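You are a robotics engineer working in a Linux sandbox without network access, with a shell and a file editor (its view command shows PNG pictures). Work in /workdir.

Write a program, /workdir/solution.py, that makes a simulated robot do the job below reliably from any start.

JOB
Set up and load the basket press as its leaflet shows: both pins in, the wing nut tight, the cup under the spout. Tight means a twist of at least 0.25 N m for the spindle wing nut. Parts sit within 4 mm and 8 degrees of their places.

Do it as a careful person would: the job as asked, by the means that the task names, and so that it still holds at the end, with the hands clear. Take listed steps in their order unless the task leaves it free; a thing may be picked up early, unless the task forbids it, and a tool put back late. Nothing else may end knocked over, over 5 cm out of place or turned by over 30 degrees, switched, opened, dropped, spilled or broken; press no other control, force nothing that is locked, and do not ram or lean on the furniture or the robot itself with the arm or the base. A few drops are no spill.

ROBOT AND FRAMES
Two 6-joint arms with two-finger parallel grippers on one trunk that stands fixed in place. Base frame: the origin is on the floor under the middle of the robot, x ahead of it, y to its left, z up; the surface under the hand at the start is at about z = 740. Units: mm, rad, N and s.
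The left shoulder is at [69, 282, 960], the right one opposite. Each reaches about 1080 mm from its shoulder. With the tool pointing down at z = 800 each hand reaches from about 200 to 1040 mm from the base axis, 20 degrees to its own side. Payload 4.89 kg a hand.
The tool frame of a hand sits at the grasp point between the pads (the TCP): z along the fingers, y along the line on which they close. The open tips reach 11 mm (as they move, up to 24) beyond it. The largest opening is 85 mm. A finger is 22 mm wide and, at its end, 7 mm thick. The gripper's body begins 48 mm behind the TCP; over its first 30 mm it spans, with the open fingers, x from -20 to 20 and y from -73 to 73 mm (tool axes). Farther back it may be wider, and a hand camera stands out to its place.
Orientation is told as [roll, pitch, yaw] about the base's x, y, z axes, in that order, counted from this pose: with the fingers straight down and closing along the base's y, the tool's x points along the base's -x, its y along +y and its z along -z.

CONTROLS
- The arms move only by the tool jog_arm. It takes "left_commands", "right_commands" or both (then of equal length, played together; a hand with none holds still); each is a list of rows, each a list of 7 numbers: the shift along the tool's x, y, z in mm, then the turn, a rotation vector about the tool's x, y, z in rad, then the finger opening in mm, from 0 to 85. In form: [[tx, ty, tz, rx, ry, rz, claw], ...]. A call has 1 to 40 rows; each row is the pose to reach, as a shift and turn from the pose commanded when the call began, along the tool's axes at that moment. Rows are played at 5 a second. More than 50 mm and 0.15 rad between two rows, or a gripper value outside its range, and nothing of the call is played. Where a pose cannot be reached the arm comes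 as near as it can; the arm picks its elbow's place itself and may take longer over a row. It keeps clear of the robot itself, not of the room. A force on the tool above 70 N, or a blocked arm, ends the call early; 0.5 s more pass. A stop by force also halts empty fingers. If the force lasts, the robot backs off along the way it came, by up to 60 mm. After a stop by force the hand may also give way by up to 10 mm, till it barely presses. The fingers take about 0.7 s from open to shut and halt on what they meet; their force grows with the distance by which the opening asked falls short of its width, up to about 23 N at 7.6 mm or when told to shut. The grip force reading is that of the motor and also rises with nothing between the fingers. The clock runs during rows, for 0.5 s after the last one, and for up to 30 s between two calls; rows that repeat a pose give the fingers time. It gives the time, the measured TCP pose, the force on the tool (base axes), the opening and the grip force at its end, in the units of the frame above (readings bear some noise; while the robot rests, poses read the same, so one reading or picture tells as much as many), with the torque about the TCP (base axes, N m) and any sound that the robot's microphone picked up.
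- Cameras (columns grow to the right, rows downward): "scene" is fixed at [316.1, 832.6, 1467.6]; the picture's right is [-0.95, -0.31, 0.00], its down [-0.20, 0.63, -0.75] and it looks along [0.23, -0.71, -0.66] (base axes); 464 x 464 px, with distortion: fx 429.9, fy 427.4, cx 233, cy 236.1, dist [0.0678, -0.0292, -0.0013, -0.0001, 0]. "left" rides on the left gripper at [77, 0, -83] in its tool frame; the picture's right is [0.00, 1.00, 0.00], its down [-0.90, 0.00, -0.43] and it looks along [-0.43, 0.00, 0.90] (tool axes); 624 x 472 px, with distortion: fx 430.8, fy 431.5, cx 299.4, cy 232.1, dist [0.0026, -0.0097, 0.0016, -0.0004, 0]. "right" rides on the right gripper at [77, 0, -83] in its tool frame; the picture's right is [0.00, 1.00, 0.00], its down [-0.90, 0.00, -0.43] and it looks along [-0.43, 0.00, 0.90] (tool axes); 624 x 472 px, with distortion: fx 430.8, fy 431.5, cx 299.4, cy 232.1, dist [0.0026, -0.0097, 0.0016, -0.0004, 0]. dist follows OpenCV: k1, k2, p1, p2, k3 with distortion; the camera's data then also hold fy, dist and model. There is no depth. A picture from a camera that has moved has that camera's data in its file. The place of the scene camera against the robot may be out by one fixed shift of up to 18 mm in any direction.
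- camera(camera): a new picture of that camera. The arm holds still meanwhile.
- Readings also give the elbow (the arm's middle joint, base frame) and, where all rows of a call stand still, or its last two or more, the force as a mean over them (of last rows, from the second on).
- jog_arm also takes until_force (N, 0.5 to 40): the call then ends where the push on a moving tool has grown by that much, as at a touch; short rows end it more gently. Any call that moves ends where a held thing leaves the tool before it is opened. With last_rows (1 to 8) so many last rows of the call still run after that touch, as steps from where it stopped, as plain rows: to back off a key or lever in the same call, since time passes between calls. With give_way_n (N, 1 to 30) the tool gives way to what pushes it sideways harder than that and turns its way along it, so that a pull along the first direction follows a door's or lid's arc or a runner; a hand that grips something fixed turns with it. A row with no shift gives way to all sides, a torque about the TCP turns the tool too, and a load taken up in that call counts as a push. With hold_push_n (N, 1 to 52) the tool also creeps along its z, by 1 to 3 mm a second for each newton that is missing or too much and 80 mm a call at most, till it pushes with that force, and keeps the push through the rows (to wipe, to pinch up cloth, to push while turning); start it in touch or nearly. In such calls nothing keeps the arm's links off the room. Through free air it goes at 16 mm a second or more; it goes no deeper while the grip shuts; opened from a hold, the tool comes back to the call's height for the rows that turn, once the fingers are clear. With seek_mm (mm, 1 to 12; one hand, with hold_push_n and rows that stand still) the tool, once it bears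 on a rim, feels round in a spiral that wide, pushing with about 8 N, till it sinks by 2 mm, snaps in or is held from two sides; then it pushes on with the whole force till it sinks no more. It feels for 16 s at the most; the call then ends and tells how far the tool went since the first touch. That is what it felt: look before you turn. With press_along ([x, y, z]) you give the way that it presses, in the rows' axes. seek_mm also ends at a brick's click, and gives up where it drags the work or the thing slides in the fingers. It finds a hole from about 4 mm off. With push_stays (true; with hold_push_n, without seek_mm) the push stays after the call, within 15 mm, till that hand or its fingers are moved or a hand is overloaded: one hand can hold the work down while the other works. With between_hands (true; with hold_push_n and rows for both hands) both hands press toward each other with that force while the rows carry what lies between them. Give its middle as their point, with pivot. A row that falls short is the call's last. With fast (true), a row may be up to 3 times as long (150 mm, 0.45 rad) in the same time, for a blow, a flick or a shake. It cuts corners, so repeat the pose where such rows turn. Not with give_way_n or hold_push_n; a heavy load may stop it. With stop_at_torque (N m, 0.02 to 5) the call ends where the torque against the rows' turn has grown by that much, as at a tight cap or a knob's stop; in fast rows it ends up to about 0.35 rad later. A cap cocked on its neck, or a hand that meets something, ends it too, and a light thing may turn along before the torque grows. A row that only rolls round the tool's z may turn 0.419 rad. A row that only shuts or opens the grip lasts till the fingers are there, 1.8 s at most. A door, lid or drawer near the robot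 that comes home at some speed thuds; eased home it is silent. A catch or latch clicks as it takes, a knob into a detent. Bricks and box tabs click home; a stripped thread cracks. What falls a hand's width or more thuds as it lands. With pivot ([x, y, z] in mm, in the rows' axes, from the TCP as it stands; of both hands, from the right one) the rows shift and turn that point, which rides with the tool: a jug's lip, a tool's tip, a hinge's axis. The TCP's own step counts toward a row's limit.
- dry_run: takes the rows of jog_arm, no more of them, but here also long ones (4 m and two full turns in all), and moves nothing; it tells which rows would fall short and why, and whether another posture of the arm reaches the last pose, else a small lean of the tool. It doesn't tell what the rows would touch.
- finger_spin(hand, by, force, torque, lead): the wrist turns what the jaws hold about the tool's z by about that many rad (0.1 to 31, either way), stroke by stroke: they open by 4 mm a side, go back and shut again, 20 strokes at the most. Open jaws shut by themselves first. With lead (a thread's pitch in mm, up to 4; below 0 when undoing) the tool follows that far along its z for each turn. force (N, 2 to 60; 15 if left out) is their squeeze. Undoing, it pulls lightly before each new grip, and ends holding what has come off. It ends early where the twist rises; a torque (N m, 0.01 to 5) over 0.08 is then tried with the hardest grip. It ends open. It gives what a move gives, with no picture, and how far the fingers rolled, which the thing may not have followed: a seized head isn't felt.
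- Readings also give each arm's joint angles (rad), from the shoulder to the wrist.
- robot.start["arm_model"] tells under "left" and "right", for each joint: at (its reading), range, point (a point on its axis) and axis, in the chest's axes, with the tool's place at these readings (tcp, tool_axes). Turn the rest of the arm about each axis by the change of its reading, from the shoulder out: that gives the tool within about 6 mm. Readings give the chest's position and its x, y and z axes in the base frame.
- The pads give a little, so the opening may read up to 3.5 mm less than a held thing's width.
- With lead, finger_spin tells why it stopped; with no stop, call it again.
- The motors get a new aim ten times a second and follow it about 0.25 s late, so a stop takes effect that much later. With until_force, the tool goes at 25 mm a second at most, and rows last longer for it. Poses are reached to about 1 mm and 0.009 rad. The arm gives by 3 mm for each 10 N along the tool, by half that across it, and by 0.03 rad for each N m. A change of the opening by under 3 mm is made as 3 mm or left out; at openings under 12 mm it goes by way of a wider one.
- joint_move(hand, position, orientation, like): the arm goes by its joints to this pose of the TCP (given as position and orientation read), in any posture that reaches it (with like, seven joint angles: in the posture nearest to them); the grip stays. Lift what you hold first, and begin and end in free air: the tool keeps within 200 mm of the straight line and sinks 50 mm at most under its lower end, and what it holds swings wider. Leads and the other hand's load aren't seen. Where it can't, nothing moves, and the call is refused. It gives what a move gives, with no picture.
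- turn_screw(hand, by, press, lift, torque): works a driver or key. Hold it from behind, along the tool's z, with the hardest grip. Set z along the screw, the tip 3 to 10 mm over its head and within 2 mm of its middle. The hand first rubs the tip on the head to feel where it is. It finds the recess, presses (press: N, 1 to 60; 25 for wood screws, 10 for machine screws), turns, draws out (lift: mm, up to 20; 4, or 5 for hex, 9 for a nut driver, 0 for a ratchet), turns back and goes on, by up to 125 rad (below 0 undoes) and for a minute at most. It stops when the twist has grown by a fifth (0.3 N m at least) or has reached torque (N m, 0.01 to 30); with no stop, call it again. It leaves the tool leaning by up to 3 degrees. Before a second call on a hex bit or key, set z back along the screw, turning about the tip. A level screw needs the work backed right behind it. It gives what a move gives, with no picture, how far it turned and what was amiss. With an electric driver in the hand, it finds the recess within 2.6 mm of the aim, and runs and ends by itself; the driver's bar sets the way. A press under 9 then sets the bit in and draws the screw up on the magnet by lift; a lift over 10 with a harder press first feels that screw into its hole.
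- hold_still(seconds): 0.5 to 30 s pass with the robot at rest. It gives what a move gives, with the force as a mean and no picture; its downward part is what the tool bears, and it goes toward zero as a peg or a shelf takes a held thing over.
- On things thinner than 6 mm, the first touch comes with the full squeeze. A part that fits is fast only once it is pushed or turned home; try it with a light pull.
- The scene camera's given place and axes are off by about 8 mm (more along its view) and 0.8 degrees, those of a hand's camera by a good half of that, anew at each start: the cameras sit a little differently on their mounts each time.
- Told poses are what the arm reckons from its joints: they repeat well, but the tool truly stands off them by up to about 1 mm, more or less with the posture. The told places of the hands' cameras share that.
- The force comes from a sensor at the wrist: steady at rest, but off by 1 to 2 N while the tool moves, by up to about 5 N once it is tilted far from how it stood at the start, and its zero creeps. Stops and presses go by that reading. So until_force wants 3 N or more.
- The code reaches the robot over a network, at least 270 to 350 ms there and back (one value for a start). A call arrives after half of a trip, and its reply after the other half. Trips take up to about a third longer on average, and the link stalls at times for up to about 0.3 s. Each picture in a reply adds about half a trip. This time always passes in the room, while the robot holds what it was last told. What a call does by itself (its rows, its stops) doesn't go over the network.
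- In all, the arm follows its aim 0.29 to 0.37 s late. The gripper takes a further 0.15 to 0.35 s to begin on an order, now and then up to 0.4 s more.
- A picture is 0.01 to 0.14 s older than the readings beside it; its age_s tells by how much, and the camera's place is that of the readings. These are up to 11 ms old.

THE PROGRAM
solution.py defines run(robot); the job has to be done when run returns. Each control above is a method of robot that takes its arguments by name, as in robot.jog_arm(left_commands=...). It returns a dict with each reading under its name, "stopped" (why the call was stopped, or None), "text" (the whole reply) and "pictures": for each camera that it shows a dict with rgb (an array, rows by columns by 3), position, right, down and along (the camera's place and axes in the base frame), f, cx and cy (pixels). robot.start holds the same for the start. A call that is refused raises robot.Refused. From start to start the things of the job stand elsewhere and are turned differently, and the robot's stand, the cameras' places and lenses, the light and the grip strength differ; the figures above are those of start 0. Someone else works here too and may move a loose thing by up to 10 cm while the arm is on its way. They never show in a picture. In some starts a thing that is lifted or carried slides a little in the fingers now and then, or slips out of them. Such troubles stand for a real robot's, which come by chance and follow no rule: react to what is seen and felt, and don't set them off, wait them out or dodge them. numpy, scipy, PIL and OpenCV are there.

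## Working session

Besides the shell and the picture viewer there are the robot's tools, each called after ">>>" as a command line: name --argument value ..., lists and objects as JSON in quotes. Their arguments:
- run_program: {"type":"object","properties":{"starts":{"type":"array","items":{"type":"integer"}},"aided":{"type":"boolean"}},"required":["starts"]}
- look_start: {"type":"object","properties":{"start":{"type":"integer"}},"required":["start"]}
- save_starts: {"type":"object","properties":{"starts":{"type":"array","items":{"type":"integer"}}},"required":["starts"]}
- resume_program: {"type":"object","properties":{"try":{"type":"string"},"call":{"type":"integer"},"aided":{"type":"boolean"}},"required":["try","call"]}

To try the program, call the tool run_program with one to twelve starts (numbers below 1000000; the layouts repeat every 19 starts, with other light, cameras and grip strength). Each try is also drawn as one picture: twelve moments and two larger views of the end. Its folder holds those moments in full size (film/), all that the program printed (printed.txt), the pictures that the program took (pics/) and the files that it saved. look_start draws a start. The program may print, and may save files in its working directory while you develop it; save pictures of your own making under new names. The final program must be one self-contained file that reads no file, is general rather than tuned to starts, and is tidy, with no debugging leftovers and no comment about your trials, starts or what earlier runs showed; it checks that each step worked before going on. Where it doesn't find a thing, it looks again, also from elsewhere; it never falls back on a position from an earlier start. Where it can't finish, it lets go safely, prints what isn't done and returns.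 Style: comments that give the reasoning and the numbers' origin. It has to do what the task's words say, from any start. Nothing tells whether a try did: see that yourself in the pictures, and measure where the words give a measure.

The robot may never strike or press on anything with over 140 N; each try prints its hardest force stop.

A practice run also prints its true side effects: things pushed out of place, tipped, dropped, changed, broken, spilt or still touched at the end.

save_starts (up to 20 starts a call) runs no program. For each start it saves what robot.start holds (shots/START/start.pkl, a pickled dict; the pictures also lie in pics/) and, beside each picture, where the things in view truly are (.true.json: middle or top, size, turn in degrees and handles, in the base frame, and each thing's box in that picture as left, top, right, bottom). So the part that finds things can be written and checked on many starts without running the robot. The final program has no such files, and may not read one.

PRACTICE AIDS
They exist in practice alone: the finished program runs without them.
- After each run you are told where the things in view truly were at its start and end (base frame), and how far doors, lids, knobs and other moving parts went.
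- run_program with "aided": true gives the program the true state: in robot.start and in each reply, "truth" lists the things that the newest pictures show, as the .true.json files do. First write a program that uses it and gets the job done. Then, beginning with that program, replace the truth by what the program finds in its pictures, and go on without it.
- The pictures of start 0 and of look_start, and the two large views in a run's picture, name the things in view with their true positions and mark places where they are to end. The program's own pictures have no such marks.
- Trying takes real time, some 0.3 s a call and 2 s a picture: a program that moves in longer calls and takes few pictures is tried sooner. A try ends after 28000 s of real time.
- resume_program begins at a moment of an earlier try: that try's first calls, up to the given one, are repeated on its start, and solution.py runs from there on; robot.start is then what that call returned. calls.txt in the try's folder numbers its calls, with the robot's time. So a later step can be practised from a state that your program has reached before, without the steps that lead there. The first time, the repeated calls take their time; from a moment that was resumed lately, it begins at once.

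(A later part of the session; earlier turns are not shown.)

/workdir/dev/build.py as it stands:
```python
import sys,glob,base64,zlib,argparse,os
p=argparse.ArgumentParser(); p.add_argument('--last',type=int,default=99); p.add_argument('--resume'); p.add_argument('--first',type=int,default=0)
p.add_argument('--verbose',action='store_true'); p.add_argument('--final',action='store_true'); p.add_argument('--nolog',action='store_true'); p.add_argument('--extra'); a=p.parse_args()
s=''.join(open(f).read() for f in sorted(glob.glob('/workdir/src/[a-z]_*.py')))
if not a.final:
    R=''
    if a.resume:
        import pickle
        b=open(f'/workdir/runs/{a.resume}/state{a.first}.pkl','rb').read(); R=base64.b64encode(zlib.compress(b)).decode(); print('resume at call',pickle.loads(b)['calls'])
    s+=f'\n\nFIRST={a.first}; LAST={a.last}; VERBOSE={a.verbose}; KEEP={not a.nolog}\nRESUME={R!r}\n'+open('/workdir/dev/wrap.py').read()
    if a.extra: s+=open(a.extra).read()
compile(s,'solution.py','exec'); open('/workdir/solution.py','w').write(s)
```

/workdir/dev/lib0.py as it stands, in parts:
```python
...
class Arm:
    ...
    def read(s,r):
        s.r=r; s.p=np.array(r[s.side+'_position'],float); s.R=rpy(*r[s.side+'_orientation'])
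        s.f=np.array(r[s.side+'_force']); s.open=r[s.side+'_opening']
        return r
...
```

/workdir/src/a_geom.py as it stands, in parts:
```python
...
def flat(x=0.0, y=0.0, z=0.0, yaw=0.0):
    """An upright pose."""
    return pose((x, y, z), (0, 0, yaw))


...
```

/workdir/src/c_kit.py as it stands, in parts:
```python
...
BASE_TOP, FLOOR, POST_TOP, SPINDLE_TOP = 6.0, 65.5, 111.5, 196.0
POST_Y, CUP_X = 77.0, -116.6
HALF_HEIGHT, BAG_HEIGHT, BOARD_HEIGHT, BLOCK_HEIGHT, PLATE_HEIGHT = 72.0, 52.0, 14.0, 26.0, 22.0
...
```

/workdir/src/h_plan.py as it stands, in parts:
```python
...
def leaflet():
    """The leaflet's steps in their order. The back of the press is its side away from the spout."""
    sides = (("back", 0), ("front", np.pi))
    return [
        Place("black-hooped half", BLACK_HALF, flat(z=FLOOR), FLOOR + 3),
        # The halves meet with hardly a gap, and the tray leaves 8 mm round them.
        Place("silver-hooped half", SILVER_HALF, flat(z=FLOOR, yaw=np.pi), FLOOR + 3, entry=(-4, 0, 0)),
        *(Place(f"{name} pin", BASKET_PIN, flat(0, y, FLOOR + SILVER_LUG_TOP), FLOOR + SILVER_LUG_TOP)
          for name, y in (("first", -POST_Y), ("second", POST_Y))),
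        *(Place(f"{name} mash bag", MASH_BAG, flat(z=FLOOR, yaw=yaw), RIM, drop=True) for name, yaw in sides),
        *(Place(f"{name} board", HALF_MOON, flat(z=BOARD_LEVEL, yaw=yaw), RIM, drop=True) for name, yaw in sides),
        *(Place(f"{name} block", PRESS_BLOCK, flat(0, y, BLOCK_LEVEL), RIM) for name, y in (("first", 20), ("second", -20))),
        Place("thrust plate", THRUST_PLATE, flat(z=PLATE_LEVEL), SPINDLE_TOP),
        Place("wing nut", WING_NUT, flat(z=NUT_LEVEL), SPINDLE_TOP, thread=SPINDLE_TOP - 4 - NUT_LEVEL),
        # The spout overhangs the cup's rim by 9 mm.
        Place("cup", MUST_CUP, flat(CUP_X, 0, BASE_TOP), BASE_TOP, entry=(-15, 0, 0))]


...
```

```bash
cd /workdir && cut -c1-190 runs/014_start3/printed.txt | sed 's/jog_arm right//' | grep -v "2 {} \[" | grep -v "8 {} \[" | tail -60
```

```text
[351 916s]      8 {'stop_at_torque': 0.12} [634.3 111.1 946.7] F [-1.   3.   0.5] T [-0.08  0.11 -0.27] op 27.4 36.3 stopped in row 8 (right hand): the torque grew by the amount
[352 918s]      4 {} [634.8 110.1 946.7] F [1.  6.3 0. ] T [ 0.08  0.02 -0.01] op 26.6 36.9 
[353 920s]      4 {} [635.3 109.2 946.9] F [ 1.8  2.7 -0.2] T [ 0.18 -0.05  0.09] op 25.9 37.0 
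[354 922s]      4 {} [635.2 109.4 947. ] F [ 1.3  3.7 -0.6] T [-0.02 -0.01  0.32] op 25.9 36.8 
[355 923s]      4 {} [635.1 109.4 947. ] F [ 3.3  4.7 -0.3] T [-0.14  0.42  0.4 ] op 25.9 36.9 
[356 925s]      4 {} [635.1 109.4 947. ] F [3.  4.5 0. ] T [-0.12  0.33  0.45] op 25.9 36.6 
[357 927s]      4 {} [635.1 109.4 947. ] F [ 2.5  3.7 -0.2] T [ 0.16 -0.29  0.47] op 25.9 36.6 
[358 929s]      4 {} [635.1 109.3 947. ] F [1.6 3.6 0.1] T [-0.11  0.29  0.71] op 25.9 36.4 
[359 930s]      4 {} [635.2 109.  946.9] F [1.1 2.4 0.1] T [0.   0.08 0.64] op 26.3 37.0 
[361 934s]      3 {} [635.2 108.9 948.2] F [0.1 0.1 0.2] T [-0.02  0.01 -0.01] op 84.7 0.2 
[361 934s] pull_tight True level 179.5 [0.0, 0.0, 0.02, -0.27, -0.01, 0.09, 0.32, 0.4, 0.45, 0.47, 0.71, 0.64, -0.01, -0.01] (0.0s)
[362 936s]      5 {} [ 635.1  108.8 1007.7] F [-0.1  0.2 -0.5] T [-0.04 -0.03 -0.01] op 84.7 0.0 
[364 941s]   fit press 1v sup 0.69 moved [ 2.02 -0.72 -0.1 ] [-0.    0.    0.08]
[364 941s]   fit wing nut 1v sup 0.68 moved [ 3.37 -0.9  -0.19] [-0.07  0.14  1.63]
[364 941s]   fit wing nut 1v sup 0.72 moved [ 3.57 -0.75 -1.13] [-0.84  1.53 18.81]
[364 941s]   fit wing nut 1v sup 0.72 moved [ 3.53 -0.76 -1.11] [-0.9   1.66  1.13]
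[364 941s]   fit wing nut 1v sup 0.72 moved [ 3.57 -0.73 -1.19] [ -0.63   1.1  -16.33]
[364 941s] measure wing nut [ 1.32 -0.24 -0.09] [  0.12   0.16 127.55] err 1.4mm 0.2deg TRUE [635.0, 110.0, 932.0] yaw -53.0 tilt 0 (0.6s)
[364 941s] sits wing nut True (0.6s)
[365 943s]     jog_arm left 1 {} [ 340.7  600.3 1138.6] F [ 1.   0.1 -1.4] T [0.   0.16 0.  ] op 85.1 0.1 
[365 943s] ===== 12 cup real 175s
[365 943s] choose cup: at [560. 499. 760.] left w47 cost 0.07 lean 12 G [-0.    1.27 45.55] [120.95 120.95 -12.71] direct True (4.2s)
[366 954s]      29 {} [ 348.  -603.9 1139. ] F [ 0.1  0.4 -0.3] T [-0.05  0.02  0.  ] op 84.7 0.0 
[367 958s]     jog_arm left 15 {} [558.8 518.1 867.4] F [ 0.3  0.8 -1.6] T [-0.15  0.07  0.02] op 85.1 0.0 
[368 958s]   fit cup 1v sup 0.72 moved [0.07 0.35 0.01] [ 0.   -0.   -0.02]
[368 958s] see_again [559.89 499.82 760.08] TRUE [561.0, 500.0, 761.0] yaw 62.0 tilt 0 (0.0s)
[369 960s]     jog_arm left 3 {} [559.8 511.6 833.9] F [ 0.2  1.  -1.4] T [-0.18  0.05  0.02] op 59.2 0.0 
[370 963s]     jog_arm left 10 {'until_force': 6} [560.2 501.4 785.1] F [ 1.   0.5 -1.4] T [-0.1   0.15 -0.01] op 59.2 0.0 
[373 969s]   fit cup 1v sup 0.70 moved [-0.32 -0.28 -0.22] [-0.02  0.06 -0.01]
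[373 969s]   fit cup 1v sup 0.69 moved [-0.34 -0.32 -0.24] [-0.04  0.1   0.15]
[373 969s] see_hold [559.27 499.24 849.16] slide [-0.49 -0.62  0.97] [-0.05 -0.05  0.01] TRUE [560.0, 500.0, 850.0] yaw 62.0 tilt 0 (0.1s)
[373 969s] take opening 47.7 squeeze 36.4 force [ 0.6  0.4 -2.9] (0.3s)
[374 974s]     jog_arm left 17 {} [ 501.7  111.3 1000.8] F [ 1.1  1.  -1.4] T [-0.13  0.15 -0.04] op 47.7 36.2 
[375 974s]   fit cup 1v sup 0.62 moved [-0.88  0.06  0.11] [-0.16  0.09  0.04]
[375 974s]   fit cup 1v sup 0.61 moved [-1.    0.05  0.18] [-0.27  0.17  0.37]
[375 974s] see_hold [502.63 110.17 975.27] slide [ 0.32 -0.72  0.68] [ 0.12 -0.   -0.07] TRUE [503.0, 110.0, 976.0] yaw 137.0 tilt 0 (0.1s)
[375 974s]   fit press 1v sup 0.61 moved [-0.3   0.11  0.01] [ 0.  0. -0.]
[376 976s]     jog_arm left 1 {} [502.6 111.  999.4] F [ 0.9  0.5 -1.1] T [-0.07  0.13 -0.02] op 47.7 36.8 
[377 985s]     jog_arm left 40 {'until_force': 6} [502.2 110.7 802.1] F [ 1.1 -0.7 -1.8] T [0.09 0.13 0.01] op 47.7 36.1 
[378 986s]     jog_arm left 1 {'until_force': 6} [502.2 110.9 798. ] F [ 1.3  0.3 -1.7] T [-0.05  0.15 -0.01] op 47.7 36.1 
[379 986s]   fit cup 1v sup 0.64 moved [ 0.07 -0.11  0.24] [-0.16 -0.05  0.09]
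[379 986s]   fit cup 1v sup 0.64 moved [ 0.03 -0.14  0.26] [-0.25 -0.01  0.24]
[379 986s] see_hold [503.17 109.87 772.7 ] slide [ 0.21 -0.75  0.46] [ 0.24 -0.09 -0.19] TRUE [504.0, 110.0, 774.0] yaw 137.0 tilt 0 (0.1s)
[379 986s]   fit press 1v sup 0.51 moved [-0.47  0.63  0.58] [ 0.    0.   -0.02]
[380 988s]     jog_arm left 1 {} [502.1 111.7 797.8] F [ 0.7  0.  -2.3] T [-0.01  0.06  0.  ] op 47.7 36.2 
[381 989s]     jog_arm left 1 {'until_force': 5} [501.5 111.8 796.2] F [ 1.3 -0.1 -2.1] T [-0.01  0.16  0.  ] op 47.7 36.5 
[382 992s]     jog_arm left 8 {'until_force': 5} [516.9 111.5 795.8] F [ 0.3 -0.1 -2. ] T [ 0.01  0.02 -0.01] op 47.7 36.7 
[383 993s]     jog_arm left 5 {'until_force': 4} [516.8 111.3 793.5] F [ 0.9 -0.5 -0.9] T [0.05 0.09 0.  ] op 47.7 36.1 stopped in row 4 (left hand): the force on the tool changed by as much
[383 993s] touch_down 1.55 force [ 0.9 -0.5 -0.9] (0.0s)
[383 993s] seat cup True (0.0s)
[385 998s]     jog_arm left 10 {} [517.  111.7 975.3] F [ 1.9  0.  -1.5] T [-0.01  0.24 -0.04] op 54.0 0.1 
[386 1000s]     jog_arm left 4 {} [496.1 116.6 896.2] F [ 1.2  0.  -0.7] T [ 0.    0.17 -0.01] op 85.1 0.0 
[387 1000s]   fit press 1v sup 0.69 moved [-0.19 -0.31  0.13] [0. 0. 0.]
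[387 1000s]   fit cup 1v sup 0.73 moved [0.16 0.59 1.11] [ 0.07 -0.12 -0.09]
[387 1000s]   fit cup 1v sup 0.78 moved [-0.51  1.02  2.4 ] [ 0.69 -0.28  1.76]
[387 1000s] measure cup [-0.23  1.58  2.27] [ 0.41 -0.69 76.76] err 2.6mm 0.7deg TRUE [518.0, 111.0, 769.0] yaw 137.0 tilt 0 (0.2s)
[387 1000s] sits cup True (0.2s)
[388 1006s]     jog_arm left 19 {} [ 339.2  599.4 1140.1] F [ 0.7 -0.4 -1.4] T [0.06 0.12 0.  ] op 85.1 0.1 
The press is set up and loaded.
[388 1006s] end, real 245s cpu 8s
```

```bash
cd /workdir && python - <<'EOF'
p='/workdir/src/h_plan.py'; s=open(p).read()
s=s.replace("flat(CUP_X, 0, BASE_TOP), BASE_TOP, entry","flat(CUP_X, 0, CUP_LEVEL), CUP_LEVEL, entry")
open(p,'w').write(s)
p='/workdir/src/c_kit.py'; s=open(p).read()
s=s.replace("POST_Y, CUP_X = 77.0, -116.6","POST_Y, CUP_X, CUP_LEVEL = 77.0, -116.6, 8.0")
open(p,'w').write(s)
EOF
python dev/build.py
```

```text
(no output)
```

>>> run_program --starts '[19,20,21,22,23,24,25,26,27,28,29,30]' --aided true

```text
start 19: the program ran to its end; ended at 207 s after 65 calls; force stops 0; side effects: none; picture: runs/015_start19/film.png
truly, at the start (base frame, mm): black-hooped basket half middle [758.0, 398.0, 776.0], turned -54.0 degrees; silver-hooped basket half middle [613.0, 275.0, 776.0], turned 85.0 degrees; basket pin middle [798.0, -199.0, 747.0], turned -80.0 degrees; mash bag middle [494.0, 273.0, 766.0], turned -139.0 degrees; half-moon board middle [517.0, -110.0, 747.0], turned -90.0 degrees; press block middle [364.0, 52.0, 753.0], turned 55.0 degrees; basket pin middle [496.0, -271.0, 747.0], turned 52.0 degrees; mash bag middle [405.0, 446.0, 766.0], turned 180.0 degrees; half-moon board middle [409.0, -186.0, 747.0], turned -22.0 degrees; press block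 middle [436.0, -92.0, 753.0], turned 141.0 degrees; thrust plate middle [603.0, -199.0, 751.0], turned -15.0 degrees; must cup middle [576.0, 452.0, 761.0], turned 137.0 degrees; spindle wing nut middle [638.0, -101.0, 752.0], turned -62.0 degrees; star nut middle [639.0, 525.0, 750.0], turned -90.0 degrees; pin block middle [715.0, -255.0, 751.0], turned -90.0 degrees; thrust collar middle [577.0, 525.0, 744.0], turned -90.0 degrees
truly, at the end (base frame, mm): black-hooped basket half middle [661.0, 59.0, 842.0], turned -90.0 degrees; silver-hooped basket half middle [613.0, 275.0, 776.0], turned 85.0 degrees; basket pin middle [798.0, -199.0, 747.0], turned -80.0 degrees; mash bag middle [494.0, 273.0, 766.0], turned -139.0 degrees; half-moon board middle [517.0, -110.0, 747.0], turned -90.0 degrees; press block middle [364.0, 52.0, 753.0], turned 55.0 degrees; basket pin middle [496.0, -271.0, 747.0], turned 52.0 degrees; mash bag middle [405.0, 446.0, 766.0], turned 180.0 degrees; half-moon board middle [409.0, -186.0, 747.0], turned -22.0 degrees; press block middle [436.0, -92.0, 753.0], turned 141.0 degrees; thrust plate middle [603.0, -199.0, 751.0], turned -15.0 degrees; must cup middle [576.0, 452.0, 761.0], turned 137.0 degrees; spindle wing nut middle [638.0, -101.0, 752.0], turned -62.0 degrees; press leaflet middle [878.0, 63.0, 873.0], turned -89.0 degrees; pin block middle [715.0, -255.0, 751.0], turned -90.0 degrees; siphon leaflet middle [571.0, -560.0, 873.0], turned 90.0 degrees
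 189s] see_hold [659.99  58.23 989.31] slide [0.61 0.31 0.58] [ 0.57 -0.16  1.42] TRUE [661.0, 58.0, 989.0] yaw -90.0 tilt 0 (0.2s)
[58 189s]   fit press 1v sup 0.69 moved [-0.25 -0.17  0.01] [-0.    0.    0.03]
[61 198s]   fit black-hooped half 1v sup 0.67 moved [-0.05  0.37 -0.02] [-0.13  0.09 -0.02]
[61 198s]   fit black-hooped half 1v sup 0.67 moved [-0.15  0.47 -0.41] [ 0.01  0.25 -0.02]
[61 198s] see_hold [660.01  59.65 849.63] slide [0.9  0.49 0.91] [ 0.66 -0.26  1.52] TRUE [661.0, 60.0, 849.0] yaw -90.0 tilt 0 (0.2s)
[61 198s]   fit press 1v sup 0.69 moved [-0.49 -0.01  0.09] [-0.   -0.    0.02]
[63 202s]     jog_arm left 7 {'until_force': 4} [689.8  67.8 890. ] F [ 0.5  1.8 -0.7] T [-0.03  0.15  0.08] op 7.1 33.7 stopped in row 7 (left hand): the force on the tool changed by as much
[63 202s] touch_down 0.40 force [ 0.5  1.8 -0.7] (0.0s)
[63 202s] seat black-hooped half True (0.0s)
[65 206s]   fit press 0v sup 0.00 moved [0. 0. 0.] [0. 0. 0.]
run
    try: _run(robot)
         ~~~~^^^^^^^
  File "solution.py", line 1835, in run
    job.fill(place)
    ~~~~~~~~^^^^^^^
  File "solution.py", line 1944, in fill
    return _fill(job, place, *a)
  File "solution.py", line 1808, in fill
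    if self.attempt(place):
       ~~~~~~~~~~~~^^^^^^^
  File "solution.py", line 1795, in attempt
    place.done = self.sits(place, views)
                 ~~~~~~~~~^^^^^^^^^^^^^^
  File "solution.py", line 1901, in g
    t = _time.process_time(); r = f(*a, **k); say(name, show(a, r), f'({_time.process_time()-t:.1f}s)'); return r
                                  ~^^^^^^^^^
  File "solution.py", line 1754, in sits
    if np.less(place.error(self.measure(place, views)), limits).all():
                           ~~~~~~~~~~~~^^^^^^^^^^^^^^
  File "solution.py", line 1901, in g
    t = _time.process_time(); r = f(*a, **k); say(name, show(a, r), f'({_time.process_time()-t:.1f}s)'); return r
                                  ~^^^^^^^^^
  File "solution.py", line 1738, in measure
    press = self.see_press(views)
  File "solution.py", line 1470, in see_press
    T, support = fit(PRESS, press.pose, views, (0.8, 0.8, 0.4, 1e-5, 1e-5, 0.002), self.world.bulk([press]))
                 ~~~^^^^^^^^^^^^^^^^^^^^^^^^^^^^^^^^^^^^^^^^^^^^^^^^^^^^^^^^^^^^^^^^^^^^^^^^^^^^^^^^^^^^^^^^
  File "solution.py", line 1875, in fit
    v = views[0]; im = np.clip(v.image, 0, 255).astype(np.uint8)[..., ::-1].copy()
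        ~~~~~^^^
IndexError: list index out of range

[65 206s] end, real 342s cpu 49s

start 20: the program ran to its end; ended at 273 s after 94 calls; force stops 0; side effects: none; picture: runs/015_start20/film.png
truly, at the start (base frame, mm): black-hooped basket half middle [704.0, 279.0, 776.0], turned 89.0 degrees; silver-hooped basket half middle [556.0, 144.0, 776.0], turned 165.0 degrees; basket pin middle [751.0, -79.0, 747.0], turned -137.0 degrees; mash bag middle [396.0, 89.0, 766.0], turned -62.0 degrees; half-moon board middle [418.0, -214.0, 747.0], turned 25.0 degrees; press block middle [477.0, -407.0, 753.0], turned -108.0 degrees; basket pin middle [658.0, -322.0, 747.0], turned 145.0 degrees; mash bag middle [530.0, 275.0, 766.0], turned -73.0 degrees; half-moon board middle [407.0, -66.0, 747.0], turned 39.0 degrees; press block middle [404.0, -294.0, 753.0], turned -82.0 degrees; thrust plate middle [588.0, -310.0, 751.0], turned -2.0 degrees; must cup middle [385.0, 268.0, 761.0], turned -30.0 degrees; spindle wing nut middle [803.0, -351.0, 752.0], turned 42.0 degrees; pin block middle [715.0, -355.0, 751.0], turned -90.0 degrees
truly, at the end (base frame, mm): black-hooped basket half middle [661.0, -40.0, 842.0], turned -90.0 degrees; silver-hooped basket half middle [610.0, -40.0, 842.0], turned 90.0 degrees; basket pin middle [751.0, -79.0, 747.0], turned -137.0 degrees; mash bag middle [396.0, 89.0, 766.0], turned -62.0 degrees; half-moon board middle [418.0, -214.0, 747.0], turned 25.0 degrees; press block middle [477.0, -407.0, 753.0], turned -108.0 degrees; basket pin middle [658.0, -322.0, 747.0], turned 145.0 degrees; mash bag middle [530.0, 275.0, 766.0], turned -73.0 degrees; half-moon board middle [407.0, -66.0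, 747.0], turned 39.0 degrees; press block middle [404.0, -294.0, 753.0], turned -82.0 degrees; thrust plate middle [588.0, -310.0, 751.0], turned -2.0 degrees; must cup middle [385.0, 268.0, 761.0], turned -30.0 degrees; spindle wing nut middle [803.0, -351.0, 752.0], turned 42.0 degrees; siphon leaflet middle [571.0, -660.0, 873.0], turned 90.0 degrees; filter plate middle [475.0, 550.0, 746.0], turned -90.0 degrees
7] [ 1.85 -0.85  0.72]
[74 221s]   fit silver-hooped half 1v sup 0.79 moved [0.39 1.25 1.38] [ 2.26 -0.69  0.64]
[74 221s] see_hold [557.31 145.31 866.88] slide [ 0.1  -0.12 -0.88] [-1.24 -0.45 -1.86] TRUE [556.0, 145.0, 867.0] yaw 166.0 tilt 3 (0.2s)
[74 221s] take opening 8.4 squeeze 31.4 force [ 0.4 -0.2  0.2] (0.3s)
[76 226s]   fit silver-hooped half 1v sup 0.78 moved [0.29 0.78 0.16] [ 0.16 -0.4  -0.05]
[76 226s]   fit silver-hooped half 1v sup 0.79 moved [ 0.44  1.2  -0.74] [ 0.47 -0.64 -0.17]
[76 226s] see_hold [605.5 -38.9 988.3] slide [ 0.59 -0.17 -0.42] [-1.58 -0.28 -2.06] TRUE [605.0, -39.0, 989.0] yaw 90.0 tilt 1 (0.1s)
[76 226s]   fit press 1v sup 0.72 moved [0.25 0.26 0.  ] [ 0.   -0.   -0.01]
[79 234s]   fit silver-hooped half 1v sup 0.72 moved [ 0.    0.08 -0.23] [ 0.05 -0.18 -0.07]
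[79 234s]   fit silver-hooped half 1v sup 0.73 moved [ 0.01  0.29 -0.67] [ 0.25 -0.32 -0.2 ]
[79 234s] see_hold [606.06 -39.55 849.04] slide [ 0.45 -0.31 -0.1 ] [-1.77 -0.23 -2.11] TRUE [605.0, -39.0, 850.0] yaw 90.0 tilt 1 (0.2s)
[79 234s]   fit press 1v sup 0.70 moved [ 0.06 -0.3   0.13] [ 0.    0.   -0.05]
[83 241s]     jog_arm left 4 {'until_force': 4} [580.  -48.5 888.7] F [ 0.2 -0.5  0.6] T [-0.03  0.06 -0.02] op 8.4 31.4 stopped in row 4 (left hand): the force on the tool changed by as much
[83 241s] touch_down 0.28 force [ 0.2 -0.5  0.6] (0.0s)
[83 241s] seat silver-hooped half True (0.0s)
[87 247s]   fit press 1v sup 0.74 moved [ 0.19  0.27 -0.09] [ 0.    0.   -0.03]
[87 247s]   fit silver-hooped half 1v sup 0.75 moved [ 0.93 -0.19  0.12] [-0.01 -0.02 -0.17]
[87 247s]   fit silver-hooped half 1v sup 0.75 moved [ 0.94 -0.2   0.16] [-0.03 -0.03 -0.17]
[87 247s] measure silver-hooped half [-0.76  0.53  0.22] [ 0.01  0.02 -0.14] err 0.9mm 0.1deg TRUE [610.0, -40.0, 842.0] yaw 90.0 tilt 0 (0.3s)
[87 247s] sits silver-hooped half True (0.3s)
[88 249s] ===== 2 first pin real 443s
[88 249s] choose first pin: at [ 658. -321.  747.] right w14 cost 0.10 lean 15 G [-21.23   0.    13.12] [142.8    0.   109.58] direct True (0.2s)
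[93 265s]   fit pin 2v sup 0.51 moved [-0.61  0.65 -2.44] [ 2.49 -1.66 -3.94]
[93 265s] see_again [ 657.19 -320.37  744.24] TRUE [658.0, -322.0, 747.0] yaw 145.0 tilt 90 (0.1s)
first pin: the pin needs another grasp
Stopped: no grasp brings the first pin to its place
Not done: first pin, second pin, back mash bag, front mash bag, back board, front board, first block, second block, thrust plate, wing nut, cup
[94 273s] end, real 463s cpu 60s

start 21: the program ran to its end; ended at 402 s after 142 calls; force stops 0; side effects: none; picture: runs/015_start21/film.png
truly, at the start (base frame, mm): black-hooped basket half middle [709.0, -287.0, 776.0], turned 91.0 degrees; silver-hooped basket half middle [808.0, -275.0, 776.0], turned -89.0 degrees; basket pin middle [908.0, 146.0, 747.0], turned -115.0 degrees; mash bag middle [886.0, -267.0, 766.0], turned 89.0 degrees; half-moon board middle [979.0, -188.0, 747.0], turned 117.0 degrees; press block middle [730.0, 85.0, 753.0], turned -137.0 degrees; basket pin middle [798.0, 295.0, 747.0], turned 30.0 degrees; mash bag middle [965.0, -405.0, 766.0], turned 29.0 degrees; half-moon board middle [1047.0, 39.0, 747.0], turned -94.0 degrees; press block middle [780.0, 185.0, 753.0], turned -28.0 degrees; thrust plate middle [1030.0, 178.0, 751.0], turned 34.0 degrees; must cup middle [755.0, -425.0, 761.0], turned 136.0 degrees; spindle wing nut middle [597.0, 312.0, 752.0], turned 34.0 degrees; press leaflet middle [539.0, -58.0, 873.0], turned 88.0 degrees; pin block middle [685.0, 255.0, 751.0], turned 90.0 degrees; cork ring middle [530.0, 435.0, 749.0], turned 90.0 degrees
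truly, at the end (base frame, mm): black-hooped basket half middle [739.0, -60.0, 842.0], turned 90.0 degrees; silver-hooped basket half middle [792.0, -60.0, 842.0], turned -90.0 degrees; basket pin middle [765.0, -137.0, 860.0], turned 130.0 degrees; mash bag middle [886.0, -267.0, 766.0], turned 89.0 degrees; half-moon board middle [979.0, -188.0, 747.0], turned 117.0 degrees; press block middle [730.0, 85.0, 753.0], turned -137.0 degrees; basket pin middle [765.0, 17.0, 860.0], turned 44.0 degrees; mash bag middle [965.0, -405.0, 766.0], turned 29.0 degrees; half-moon board middle [1047.0, 39.0, 747.0], turned -94.0 degrees; press block middle [780.0, 185.0, 753.0], turned -28.0 degrees; thrust plate middle [1030.0, 178.0, 751.0], turned 34.0 degrees; must cup middle [755.0, -425.0, 761.0], turned 136.0 degrees; spindle wing nut middle [597.0, 312.0, 752.0], turned 34.0 degrees; press leaflet middle [504.0, -63.0, 873.0], turned 90.0 degrees; star nut middle [761.0, -525.0, 750.0], turned 90.0 degrees; star nut middle [679.0, -525.0, 750.0], turned 90.0 degrees
134 367s] see_hold [ 764.67 -137.45  979.75] slide [-0.35 -0.14 -0.45] [-0.26 -1.37 -0.45] TRUE [767.0, -136.0, 979.0] yaw 134.0 tilt 1 (0.1s)
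[134 367s]   fit press 1v sup 0.63 moved [-0.61  0.63 -0.02] [ 0.   -0.    0.01]
[137 373s]   fit pin 1v sup 0.67 moved [-0.34 -0.35 -0.33] [ 0.58 -0.63  0.  ]
[137 373s]   fit pin 1v sup 0.67 moved [-0.64 -0.68  0.34] [ 1.14 -1.21  0.01]
[137 373s] see_hold [ 763.74 -137.44  897.97] slide [-1.33 -0.14 -0.88] [-0.27 -0.51 -0.48] TRUE [766.0, -136.0, 898.0] yaw 134.0 tilt 1 (0.1s)
[137 373s]   fit press 1v sup 0.58 moved [-0.73  0.51 -0.04] [ 0.   -0.    0.02]
[139 377s]     jog_arm left 21 {'until_force': 7} [ 749.8 -151.6  915.9] F [-2.3 -1.1 -2.9] T [ 0.36 -0.36 -0.15] op 13.7 43.5 stopped in row 7 (left hand): the force on the tool changed by as much
[139 377s] touch_down 30.95 force [-2.3 -1.1 -2.9] (0.0s)
[140 397s] seat second pin True (0.0s)
[142 401s]   fit press 0v sup 0.00 moved [0. 0. 0.] [0. 0. 0.]
run
    try: _run(robot)
         ~~~~^^^^^^^
  File "solution.py", line 1835, in run
    job.fill(place)
    ~~~~~~~~^^^^^^^
  File "solution.py", line 1944, in fill
    return _fill(job, place, *a)
  File "solution.py", line 1808, in fill
    if self.attempt(place):
       ~~~~~~~~~~~~^^^^^^^
  File "solution.py", line 1795, in attempt
    place.done = self.sits(place, views)
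                 ~~~~~~~~~^^^^^^^^^^^^^^
  File "solution.py", line 1901, in g
    t = _time.process_time(); r = f(*a, **k); say(name, show(a, r), f'({_time.process_time()-t:.1f}s)'); return r
                                  ~^^^^^^^^^
  File "solution.py", line 1754, in sits
    if np.less(place.error(self.measure(place, views)), limits).all():
                           ~~~~~~~~~~~~^^^^^^^^^^^^^^
  File "solution.py", line 1901, in g
    t = _time.process_time(); r = f(*a, **k); say(name, show(a, r), f'({_time.process_time()-t:.1f}s)'); return r
                                  ~^^^^^^^^^
  File "solution.py", line 1738, in measure
    press = self.see_press(views)
  File "solution.py", line 1470, in see_press
    T, support = fit(PRESS, press.pose, views, (0.8, 0.8, 0.4, 1e-5, 1e-5, 0.002), self.world.bulk([press]))
                 ~~~^^^^^^^^^^^^^^^^^^^^^^^^^^^^^^^^^^^^^^^^^^^^^^^^^^^^^^^^^^^^^^^^^^^^^^^^^^^^^^^^^^^^^^^^
  File "solution.py", line 1875, in fit
    v = views[0]; im = np.clip(v.image, 0, 255).astype(np.uint8)[..., ::-1].copy()
        ~~~~~^^^
IndexError: list index out of range

[142 401s] end, real 612s cpu 64s

start 22: the program ran to its end; ended at 1087 s after 421 calls; force stops 0; side effects: none; picture: runs/015_start22/film.png
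truly, at the start (base frame, mm): black-hooped basket half middle [710.0, 289.0, 776.0], turned -89.0 degrees; silver-hooped basket half middle [533.0, 288.0, 776.0], turned 116.0 degrees; basket pin middle [835.0, -265.0, 747.0], turned -126.0 degrees; mash bag middle [409.0, 196.0, 766.0], turned 99.0 degrees; half-moon board middle [658.0, -96.0, 747.0], turned -35.0 degrees; press block middle [450.0, 78.0, 753.0], turned 0.0 degrees; basket pin middle [535.0, -111.0, 747.0], turned -167.0 degrees; mash bag middle [336.0, 462.0, 766.0], turned -68.0 degrees; half-moon board middle [414.0, -173.0, 747.0], turned 24.0 degrees; press block middle [419.0, -29.0, 753.0], turned -20.0 degrees; thrust plate middle [543.0, -199.0, 751.0], turned -107.0 degrees; must cup middle [561.0, 500.0, 761.0], turned 62.0 degrees; spindle wing nut middle [895.0, -112.0, 752.0], turned 87.0 degrees; press leaflet middle [860.0, 162.0, 873.0], turned -89.0 degrees; pin block middle [715.0, -205.0, 751.0], turned -90.0 degrees; star nut middle [639.0, 575.0, 750.0], turned -90.0 degrees
truly, at the end (base frame, mm): black-hooped basket half middle [661.0, 110.0, 842.0], turned -90.0 degrees; silver-hooped basket half middle [610.0, 110.0, 842.0], turned 90.0 degrees; basket pin middle [635.0, 187.0, 860.0], turned -29.0 degrees; mash bag middle [611.0, 110.0, 832.0], turned 86.0 degrees; half-moon board middle [610.0, 112.0, 865.0], turned 89.0 degrees; press block middle [634.0, 131.0, 885.0], turned -90.0 degrees; basket pin middle [635.0, 33.0, 860.0], turned -147.0 degrees; half-moon board middle [661.0, 112.0, 865.0], turned -89.0 degrees; press block middle [635.0, 89.0, 885.0], turned 90.0 degrees; thrust plate middle [635.0, 110.0, 909.0], turned -107.0 degrees; must cup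 middle [519.0, 110.0, 769.0], turned 109.0 degrees; spindle wing nut middle [635.0, 110.0, 932.0], turned -32.0 degrees; siphon leaflet middle [571.0, -510.0, 873.0], turned 90.0 degrees; thrust collar middle [495.0, 575.0, 744.0], turned -90.0 degrees; filter plate middle [475.0, 700.0, 746.0], turned -90.0 degrees
 965.1] F [-1.2 -0.1 -0.4] T [ 0.05 -0.16  0.01] op 17.2 2.1 stopped in row 13 (left hand): the held thing left the tool; the comma heard: thud
cup: the cup slipped out of the fingers
[399 1024s]   find cup [(np.float64(0.49), array([566., 237., 761.]))]
[399 1024s] review [551.2  203.46 940.  ] (0.4s)
[399 1024s] choose cup: at [566. 237. 761.] left w47 cost 0.07 lean 12 G [-1.27  0.   45.55] [  0. 168.   0.] direct True (9.9s)
[401 1039s]   fit cup 1v sup 0.73 moved [-0.69 -0.3   0.04] [-0.    0.   -0.09]
[401 1039s] see_again [564.91 236.92 760.87] TRUE [565.0, 237.0, 761.0] yaw 110.0 tilt 0 (0.1s)
[406 1050s]   fit cup 1v sup 0.63 moved [ 0.84  0.15 -0.16] [-0.03 -0.07  0.08]
[406 1050s]   fit cup 1v sup 0.63 moved [ 0.91  0.13 -0.21] [-0.06 -0.12  0.31]
[406 1050s] see_hold [565.24 236.87 850.61] slide [-0.74 -0.54  0.55] [ 0.03  0.02 -0.01] TRUE [565.0, 237.0, 851.0] yaw 110.0 tilt 0 (0.1s)
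[406 1050s] take opening 46.8 squeeze 40.7 force [-0.8 -0.4 -1.3] (0.3s)
[408 1054s]   fit cup 1v sup 0.56 moved [-0.45  0.07  0.23] [-0.07  0.36  0.04]
[408 1054s]   fit cup 1v sup 0.57 moved [-0.58  0.05  0.33] [-0.12  0.43  0.16]
[408 1054s] see_hold [503.02 109.32 974.83] slide [-0.51 -0.45  0.26] [ 0.09  0.38 -0.07] TRUE [503.0, 110.0, 975.0] yaw 109.0 tilt 0 (0.1s)
[408 1054s]   fit press 1v sup 0.68 moved [-0.17  0.    0.05] [0.   0.   0.01]
[412 1066s]   fit cup 1v sup 0.57 moved [ 0.16  0.03 -0.02] [ 0.03 -0.15  0.02]
[412 1066s]   fit cup 1v sup 0.57 moved [ 0.19  0.05 -0.05] [ 0.08 -0.15  0.11]
[412 1066s] see_hold [504.12 109.88 774.83] slide [-0.59 -0.43  0.31] [ 0.05  0.23 -0.08] TRUE [504.0, 110.0, 775.0] yaw 109.0 tilt 0 (0.1s)
[412 1066s]   fit press 1v sup 0.48 moved [-0.04  0.35  0.51] [0.   0.   0.03]
[416 1074s]     jog_arm left 5 {'until_force': 4} [517.6 110.5 793.8] F [-0.4  0.1  0.1] T [ 0.   -0.07  0.01] op 46.8 40.5 stopped in row 5 (left hand): the force on the tool changed by as much
[416 1074s] touch_down -0.52 force [-0.4  0.1  0.1] (0.0s)
[416 1074s] seat cup True (0.0s)
[420 1081s]   fit press 1v sup 0.66 moved [-0.22  0.01  0.01] [0.   0.   0.02]
[420 1081s]   fit cup 1v sup 0.75 moved [-0.09  0.48  0.37] [-0.04  0.15  0.01]
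[420 1081s]   fit cup 1v sup 0.76 moved [-0.71  0.5   1.05] [-0.05  0.7  -0.09]
[420 1081s] measure cup [0.08 0.48 0.35] [-0.04  0.15 -0.01] err 0.6mm 0.2deg TRUE [519.0, 110.0, 769.0] yaw 109.0 tilt 0 (0.3s)
[420 1081s] sits cup True (0.3s)
The press is set up and loaded.
[421 1086s] end, real 1278s cpu 130s

start 23: the program ran to its end; ended at 210 s after 64 calls; force stops 0; side effects: none; picture: runs/015_start23/film.png
truly, at the start (base frame, mm): black-hooped basket half middle [738.0, 351.0, 776.0], turned 48.0 degrees; silver-hooped basket half middle [591.0, 252.0, 776.0], turned 99.0 degrees; basket pin middle [500.0, -277.0, 747.0], turned -87.0 degrees; mash bag middle [461.0, 135.0, 766.0], turned -156.0 degrees; half-moon board middle [423.0, -69.0, 747.0], turned 12.0 degrees; press block middle [610.0, -208.0, 753.0], turned 152.0 degrees; basket pin middle [672.0, -194.0, 747.0], turned 16.0 degrees; mash bag middle [444.0, 391.0, 766.0], turned -133.0 degrees; half-moon board middle [456.0, -179.0, 747.0], turned 9.0 degrees; press block middle [399.0, 32.0, 753.0], turned -59.0 degrees; thrust plate middle [377.0, -310.0, 751.0], turned -170.0 degrees; must cup middle [554.0, 420.0, 761.0], turned 85.0 degrees; spindle wing nut middle [784.0, -416.0, 752.0], turned -174.0 degrees; star nut middle [721.0, 475.0, 750.0], turned -90.0 degrees; star nut middle [639.0, 475.0, 750.0], turned -90.0 degrees; thrust collar middle [577.0, 475.0, 744.0], turned -90.0 degrees
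truly, at the end (base frame, mm): black-hooped basket half middle [659.0, 10.0, 842.0], turned -90.0 degrees; silver-hooped basket half middle [591.0, 252.0, 776.0], turned 99.0 degrees; basket pin middle [500.0, -277.0, 747.0], turned -87.0 degrees; mash bag middle [461.0, 135.0, 766.0], turned -156.0 degrees; half-moon board middle [423.0, -69.0, 747.0], turned 12.0 degrees; press block middle [610.0, -208.0, 753.0], turned 152.0 degrees; basket pin middle [672.0, -194.0, 747.0], turned 16.0 degrees; mash bag middle [444.0, 391.0, 766.0], turned -133.0 degrees; half-moon board middle [456.0, -179.0, 747.0], turned 9.0 degrees; press block middle [399.0, 32.0, 753.0], turned -59.0 degrees; thrust plate middle [377.0, -310.0, 751.0], turned -170.0 degrees; must cup middle [554.0, 420.0, 761.0], turned 85.0 degrees; spindle wing nut middle [784.0, -416.0, 752.0], turned -174.0 degrees; press leaflet middle [879.0, 10.0, 873.0], turned -90.0 degrees; pin block middle [715.0, -305.0, 751.0], turned -90.0 degrees; siphon leaflet middle [571.0, -610.0, 873.0], turned 90.0 degrees
.79 0.09]
[57 193s] see_hold [659.16   8.23 989.87] slide [-0.52  1.58 -0.4 ] [ 1.63 -0.61  2.39] TRUE [658.0, 9.0, 989.0] yaw -90.0 tilt 1 (0.2s)
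[57 193s]   fit press 1v sup 0.65 moved [0.59 0.73 0.07] [ 0.    0.   -0.05]
[60 202s]   fit black-hooped half 1v sup 0.62 moved [-0.11  0.08 -0.04] [-0.03  0.39  0.01]
[60 202s]   fit black-hooped half 1v sup 0.62 moved [-0.21  0.28 -0.6 ] [0.2  0.62 0.06]
[60 202s] see_hold [659.4   10.14 849.63] slide [-0.58  1.78 -0.13] [ 1.95 -0.64  2.61] TRUE [658.0, 11.0, 850.0] yaw -90.0 tilt 1 (0.2s)
[60 202s]   fit press 1v sup 0.68 moved [ 1.44  0.51 -0.05] [0. 0. 0.]
[62 206s]     jog_arm left 7 {'until_force': 4} [689.9   2.2 889.8] F [ 0.3 -0.6  1.1] T [0.04 0.03 0.  ] op 8.0 41.8 stopped in row 7 (left hand): the force on the tool changed by as much
[62 206s] touch_down 0.44 force [ 0.3 -0.6  1.1] (0.0s)
[62 206s] seat black-hooped half True (0.0s)
[64 210s]   fit press 0v sup 0.00 moved [0. 0. 0.] [0. 0. 0.]
run
    try: _run(robot)
         ~~~~^^^^^^^
  File "solution.py", line 1835, in run
    job.fill(place)
    ~~~~~~~~^^^^^^^
  File "solution.py", line 1944, in fill
    return _fill(job, place, *a)
  File "solution.py", line 1808, in fill
    if self.attempt(place):
       ~~~~~~~~~~~~^^^^^^^
  File "solution.py", line 1795, in attempt
    place.done = self.sits(place, views)
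                 ~~~~~~~~~^^^^^^^^^^^^^^
  File "solution.py", line 1901, in g
    t = _time.process_time(); r = f(*a, **k); say(name, show(a, r), f'({_time.process_time()-t:.1f}s)'); return r
                                  ~^^^^^^^^^
  File "solution.py", line 1754, in sits
    if np.less(place.error(self.measure(place, views)), limits).all():
                           ~~~~~~~~~~~~^^^^^^^^^^^^^^
  File "solution.py", line 1901, in g
    t = _time.process_time(); r = f(*a, **k); say(name, show(a, r), f'({_time.process_time()-t:.1f}s)'); return r
                                  ~^^^^^^^^^
  File "solution.py", line 1738, in measure
    press = self.see_press(views)
  File "solution.py", line 1470, in see_press
    T, support = fit(PRESS, press.pose, views, (0.8, 0.8, 0.4, 1e-5, 1e-5, 0.002), self.world.bulk([press]))
                 ~~~^^^^^^^^^^^^^^^^^^^^^^^^^^^^^^^^^^^^^^^^^^^^^^^^^^^^^^^^^^^^^^^^^^^^^^^^^^^^^^^^^^^^^^^^
  File "solution.py", line 1875, in fit
    v = views[0]; im = np.clip(v.image, 0, 255).astype(np.uint8)[..., ::-1].copy()
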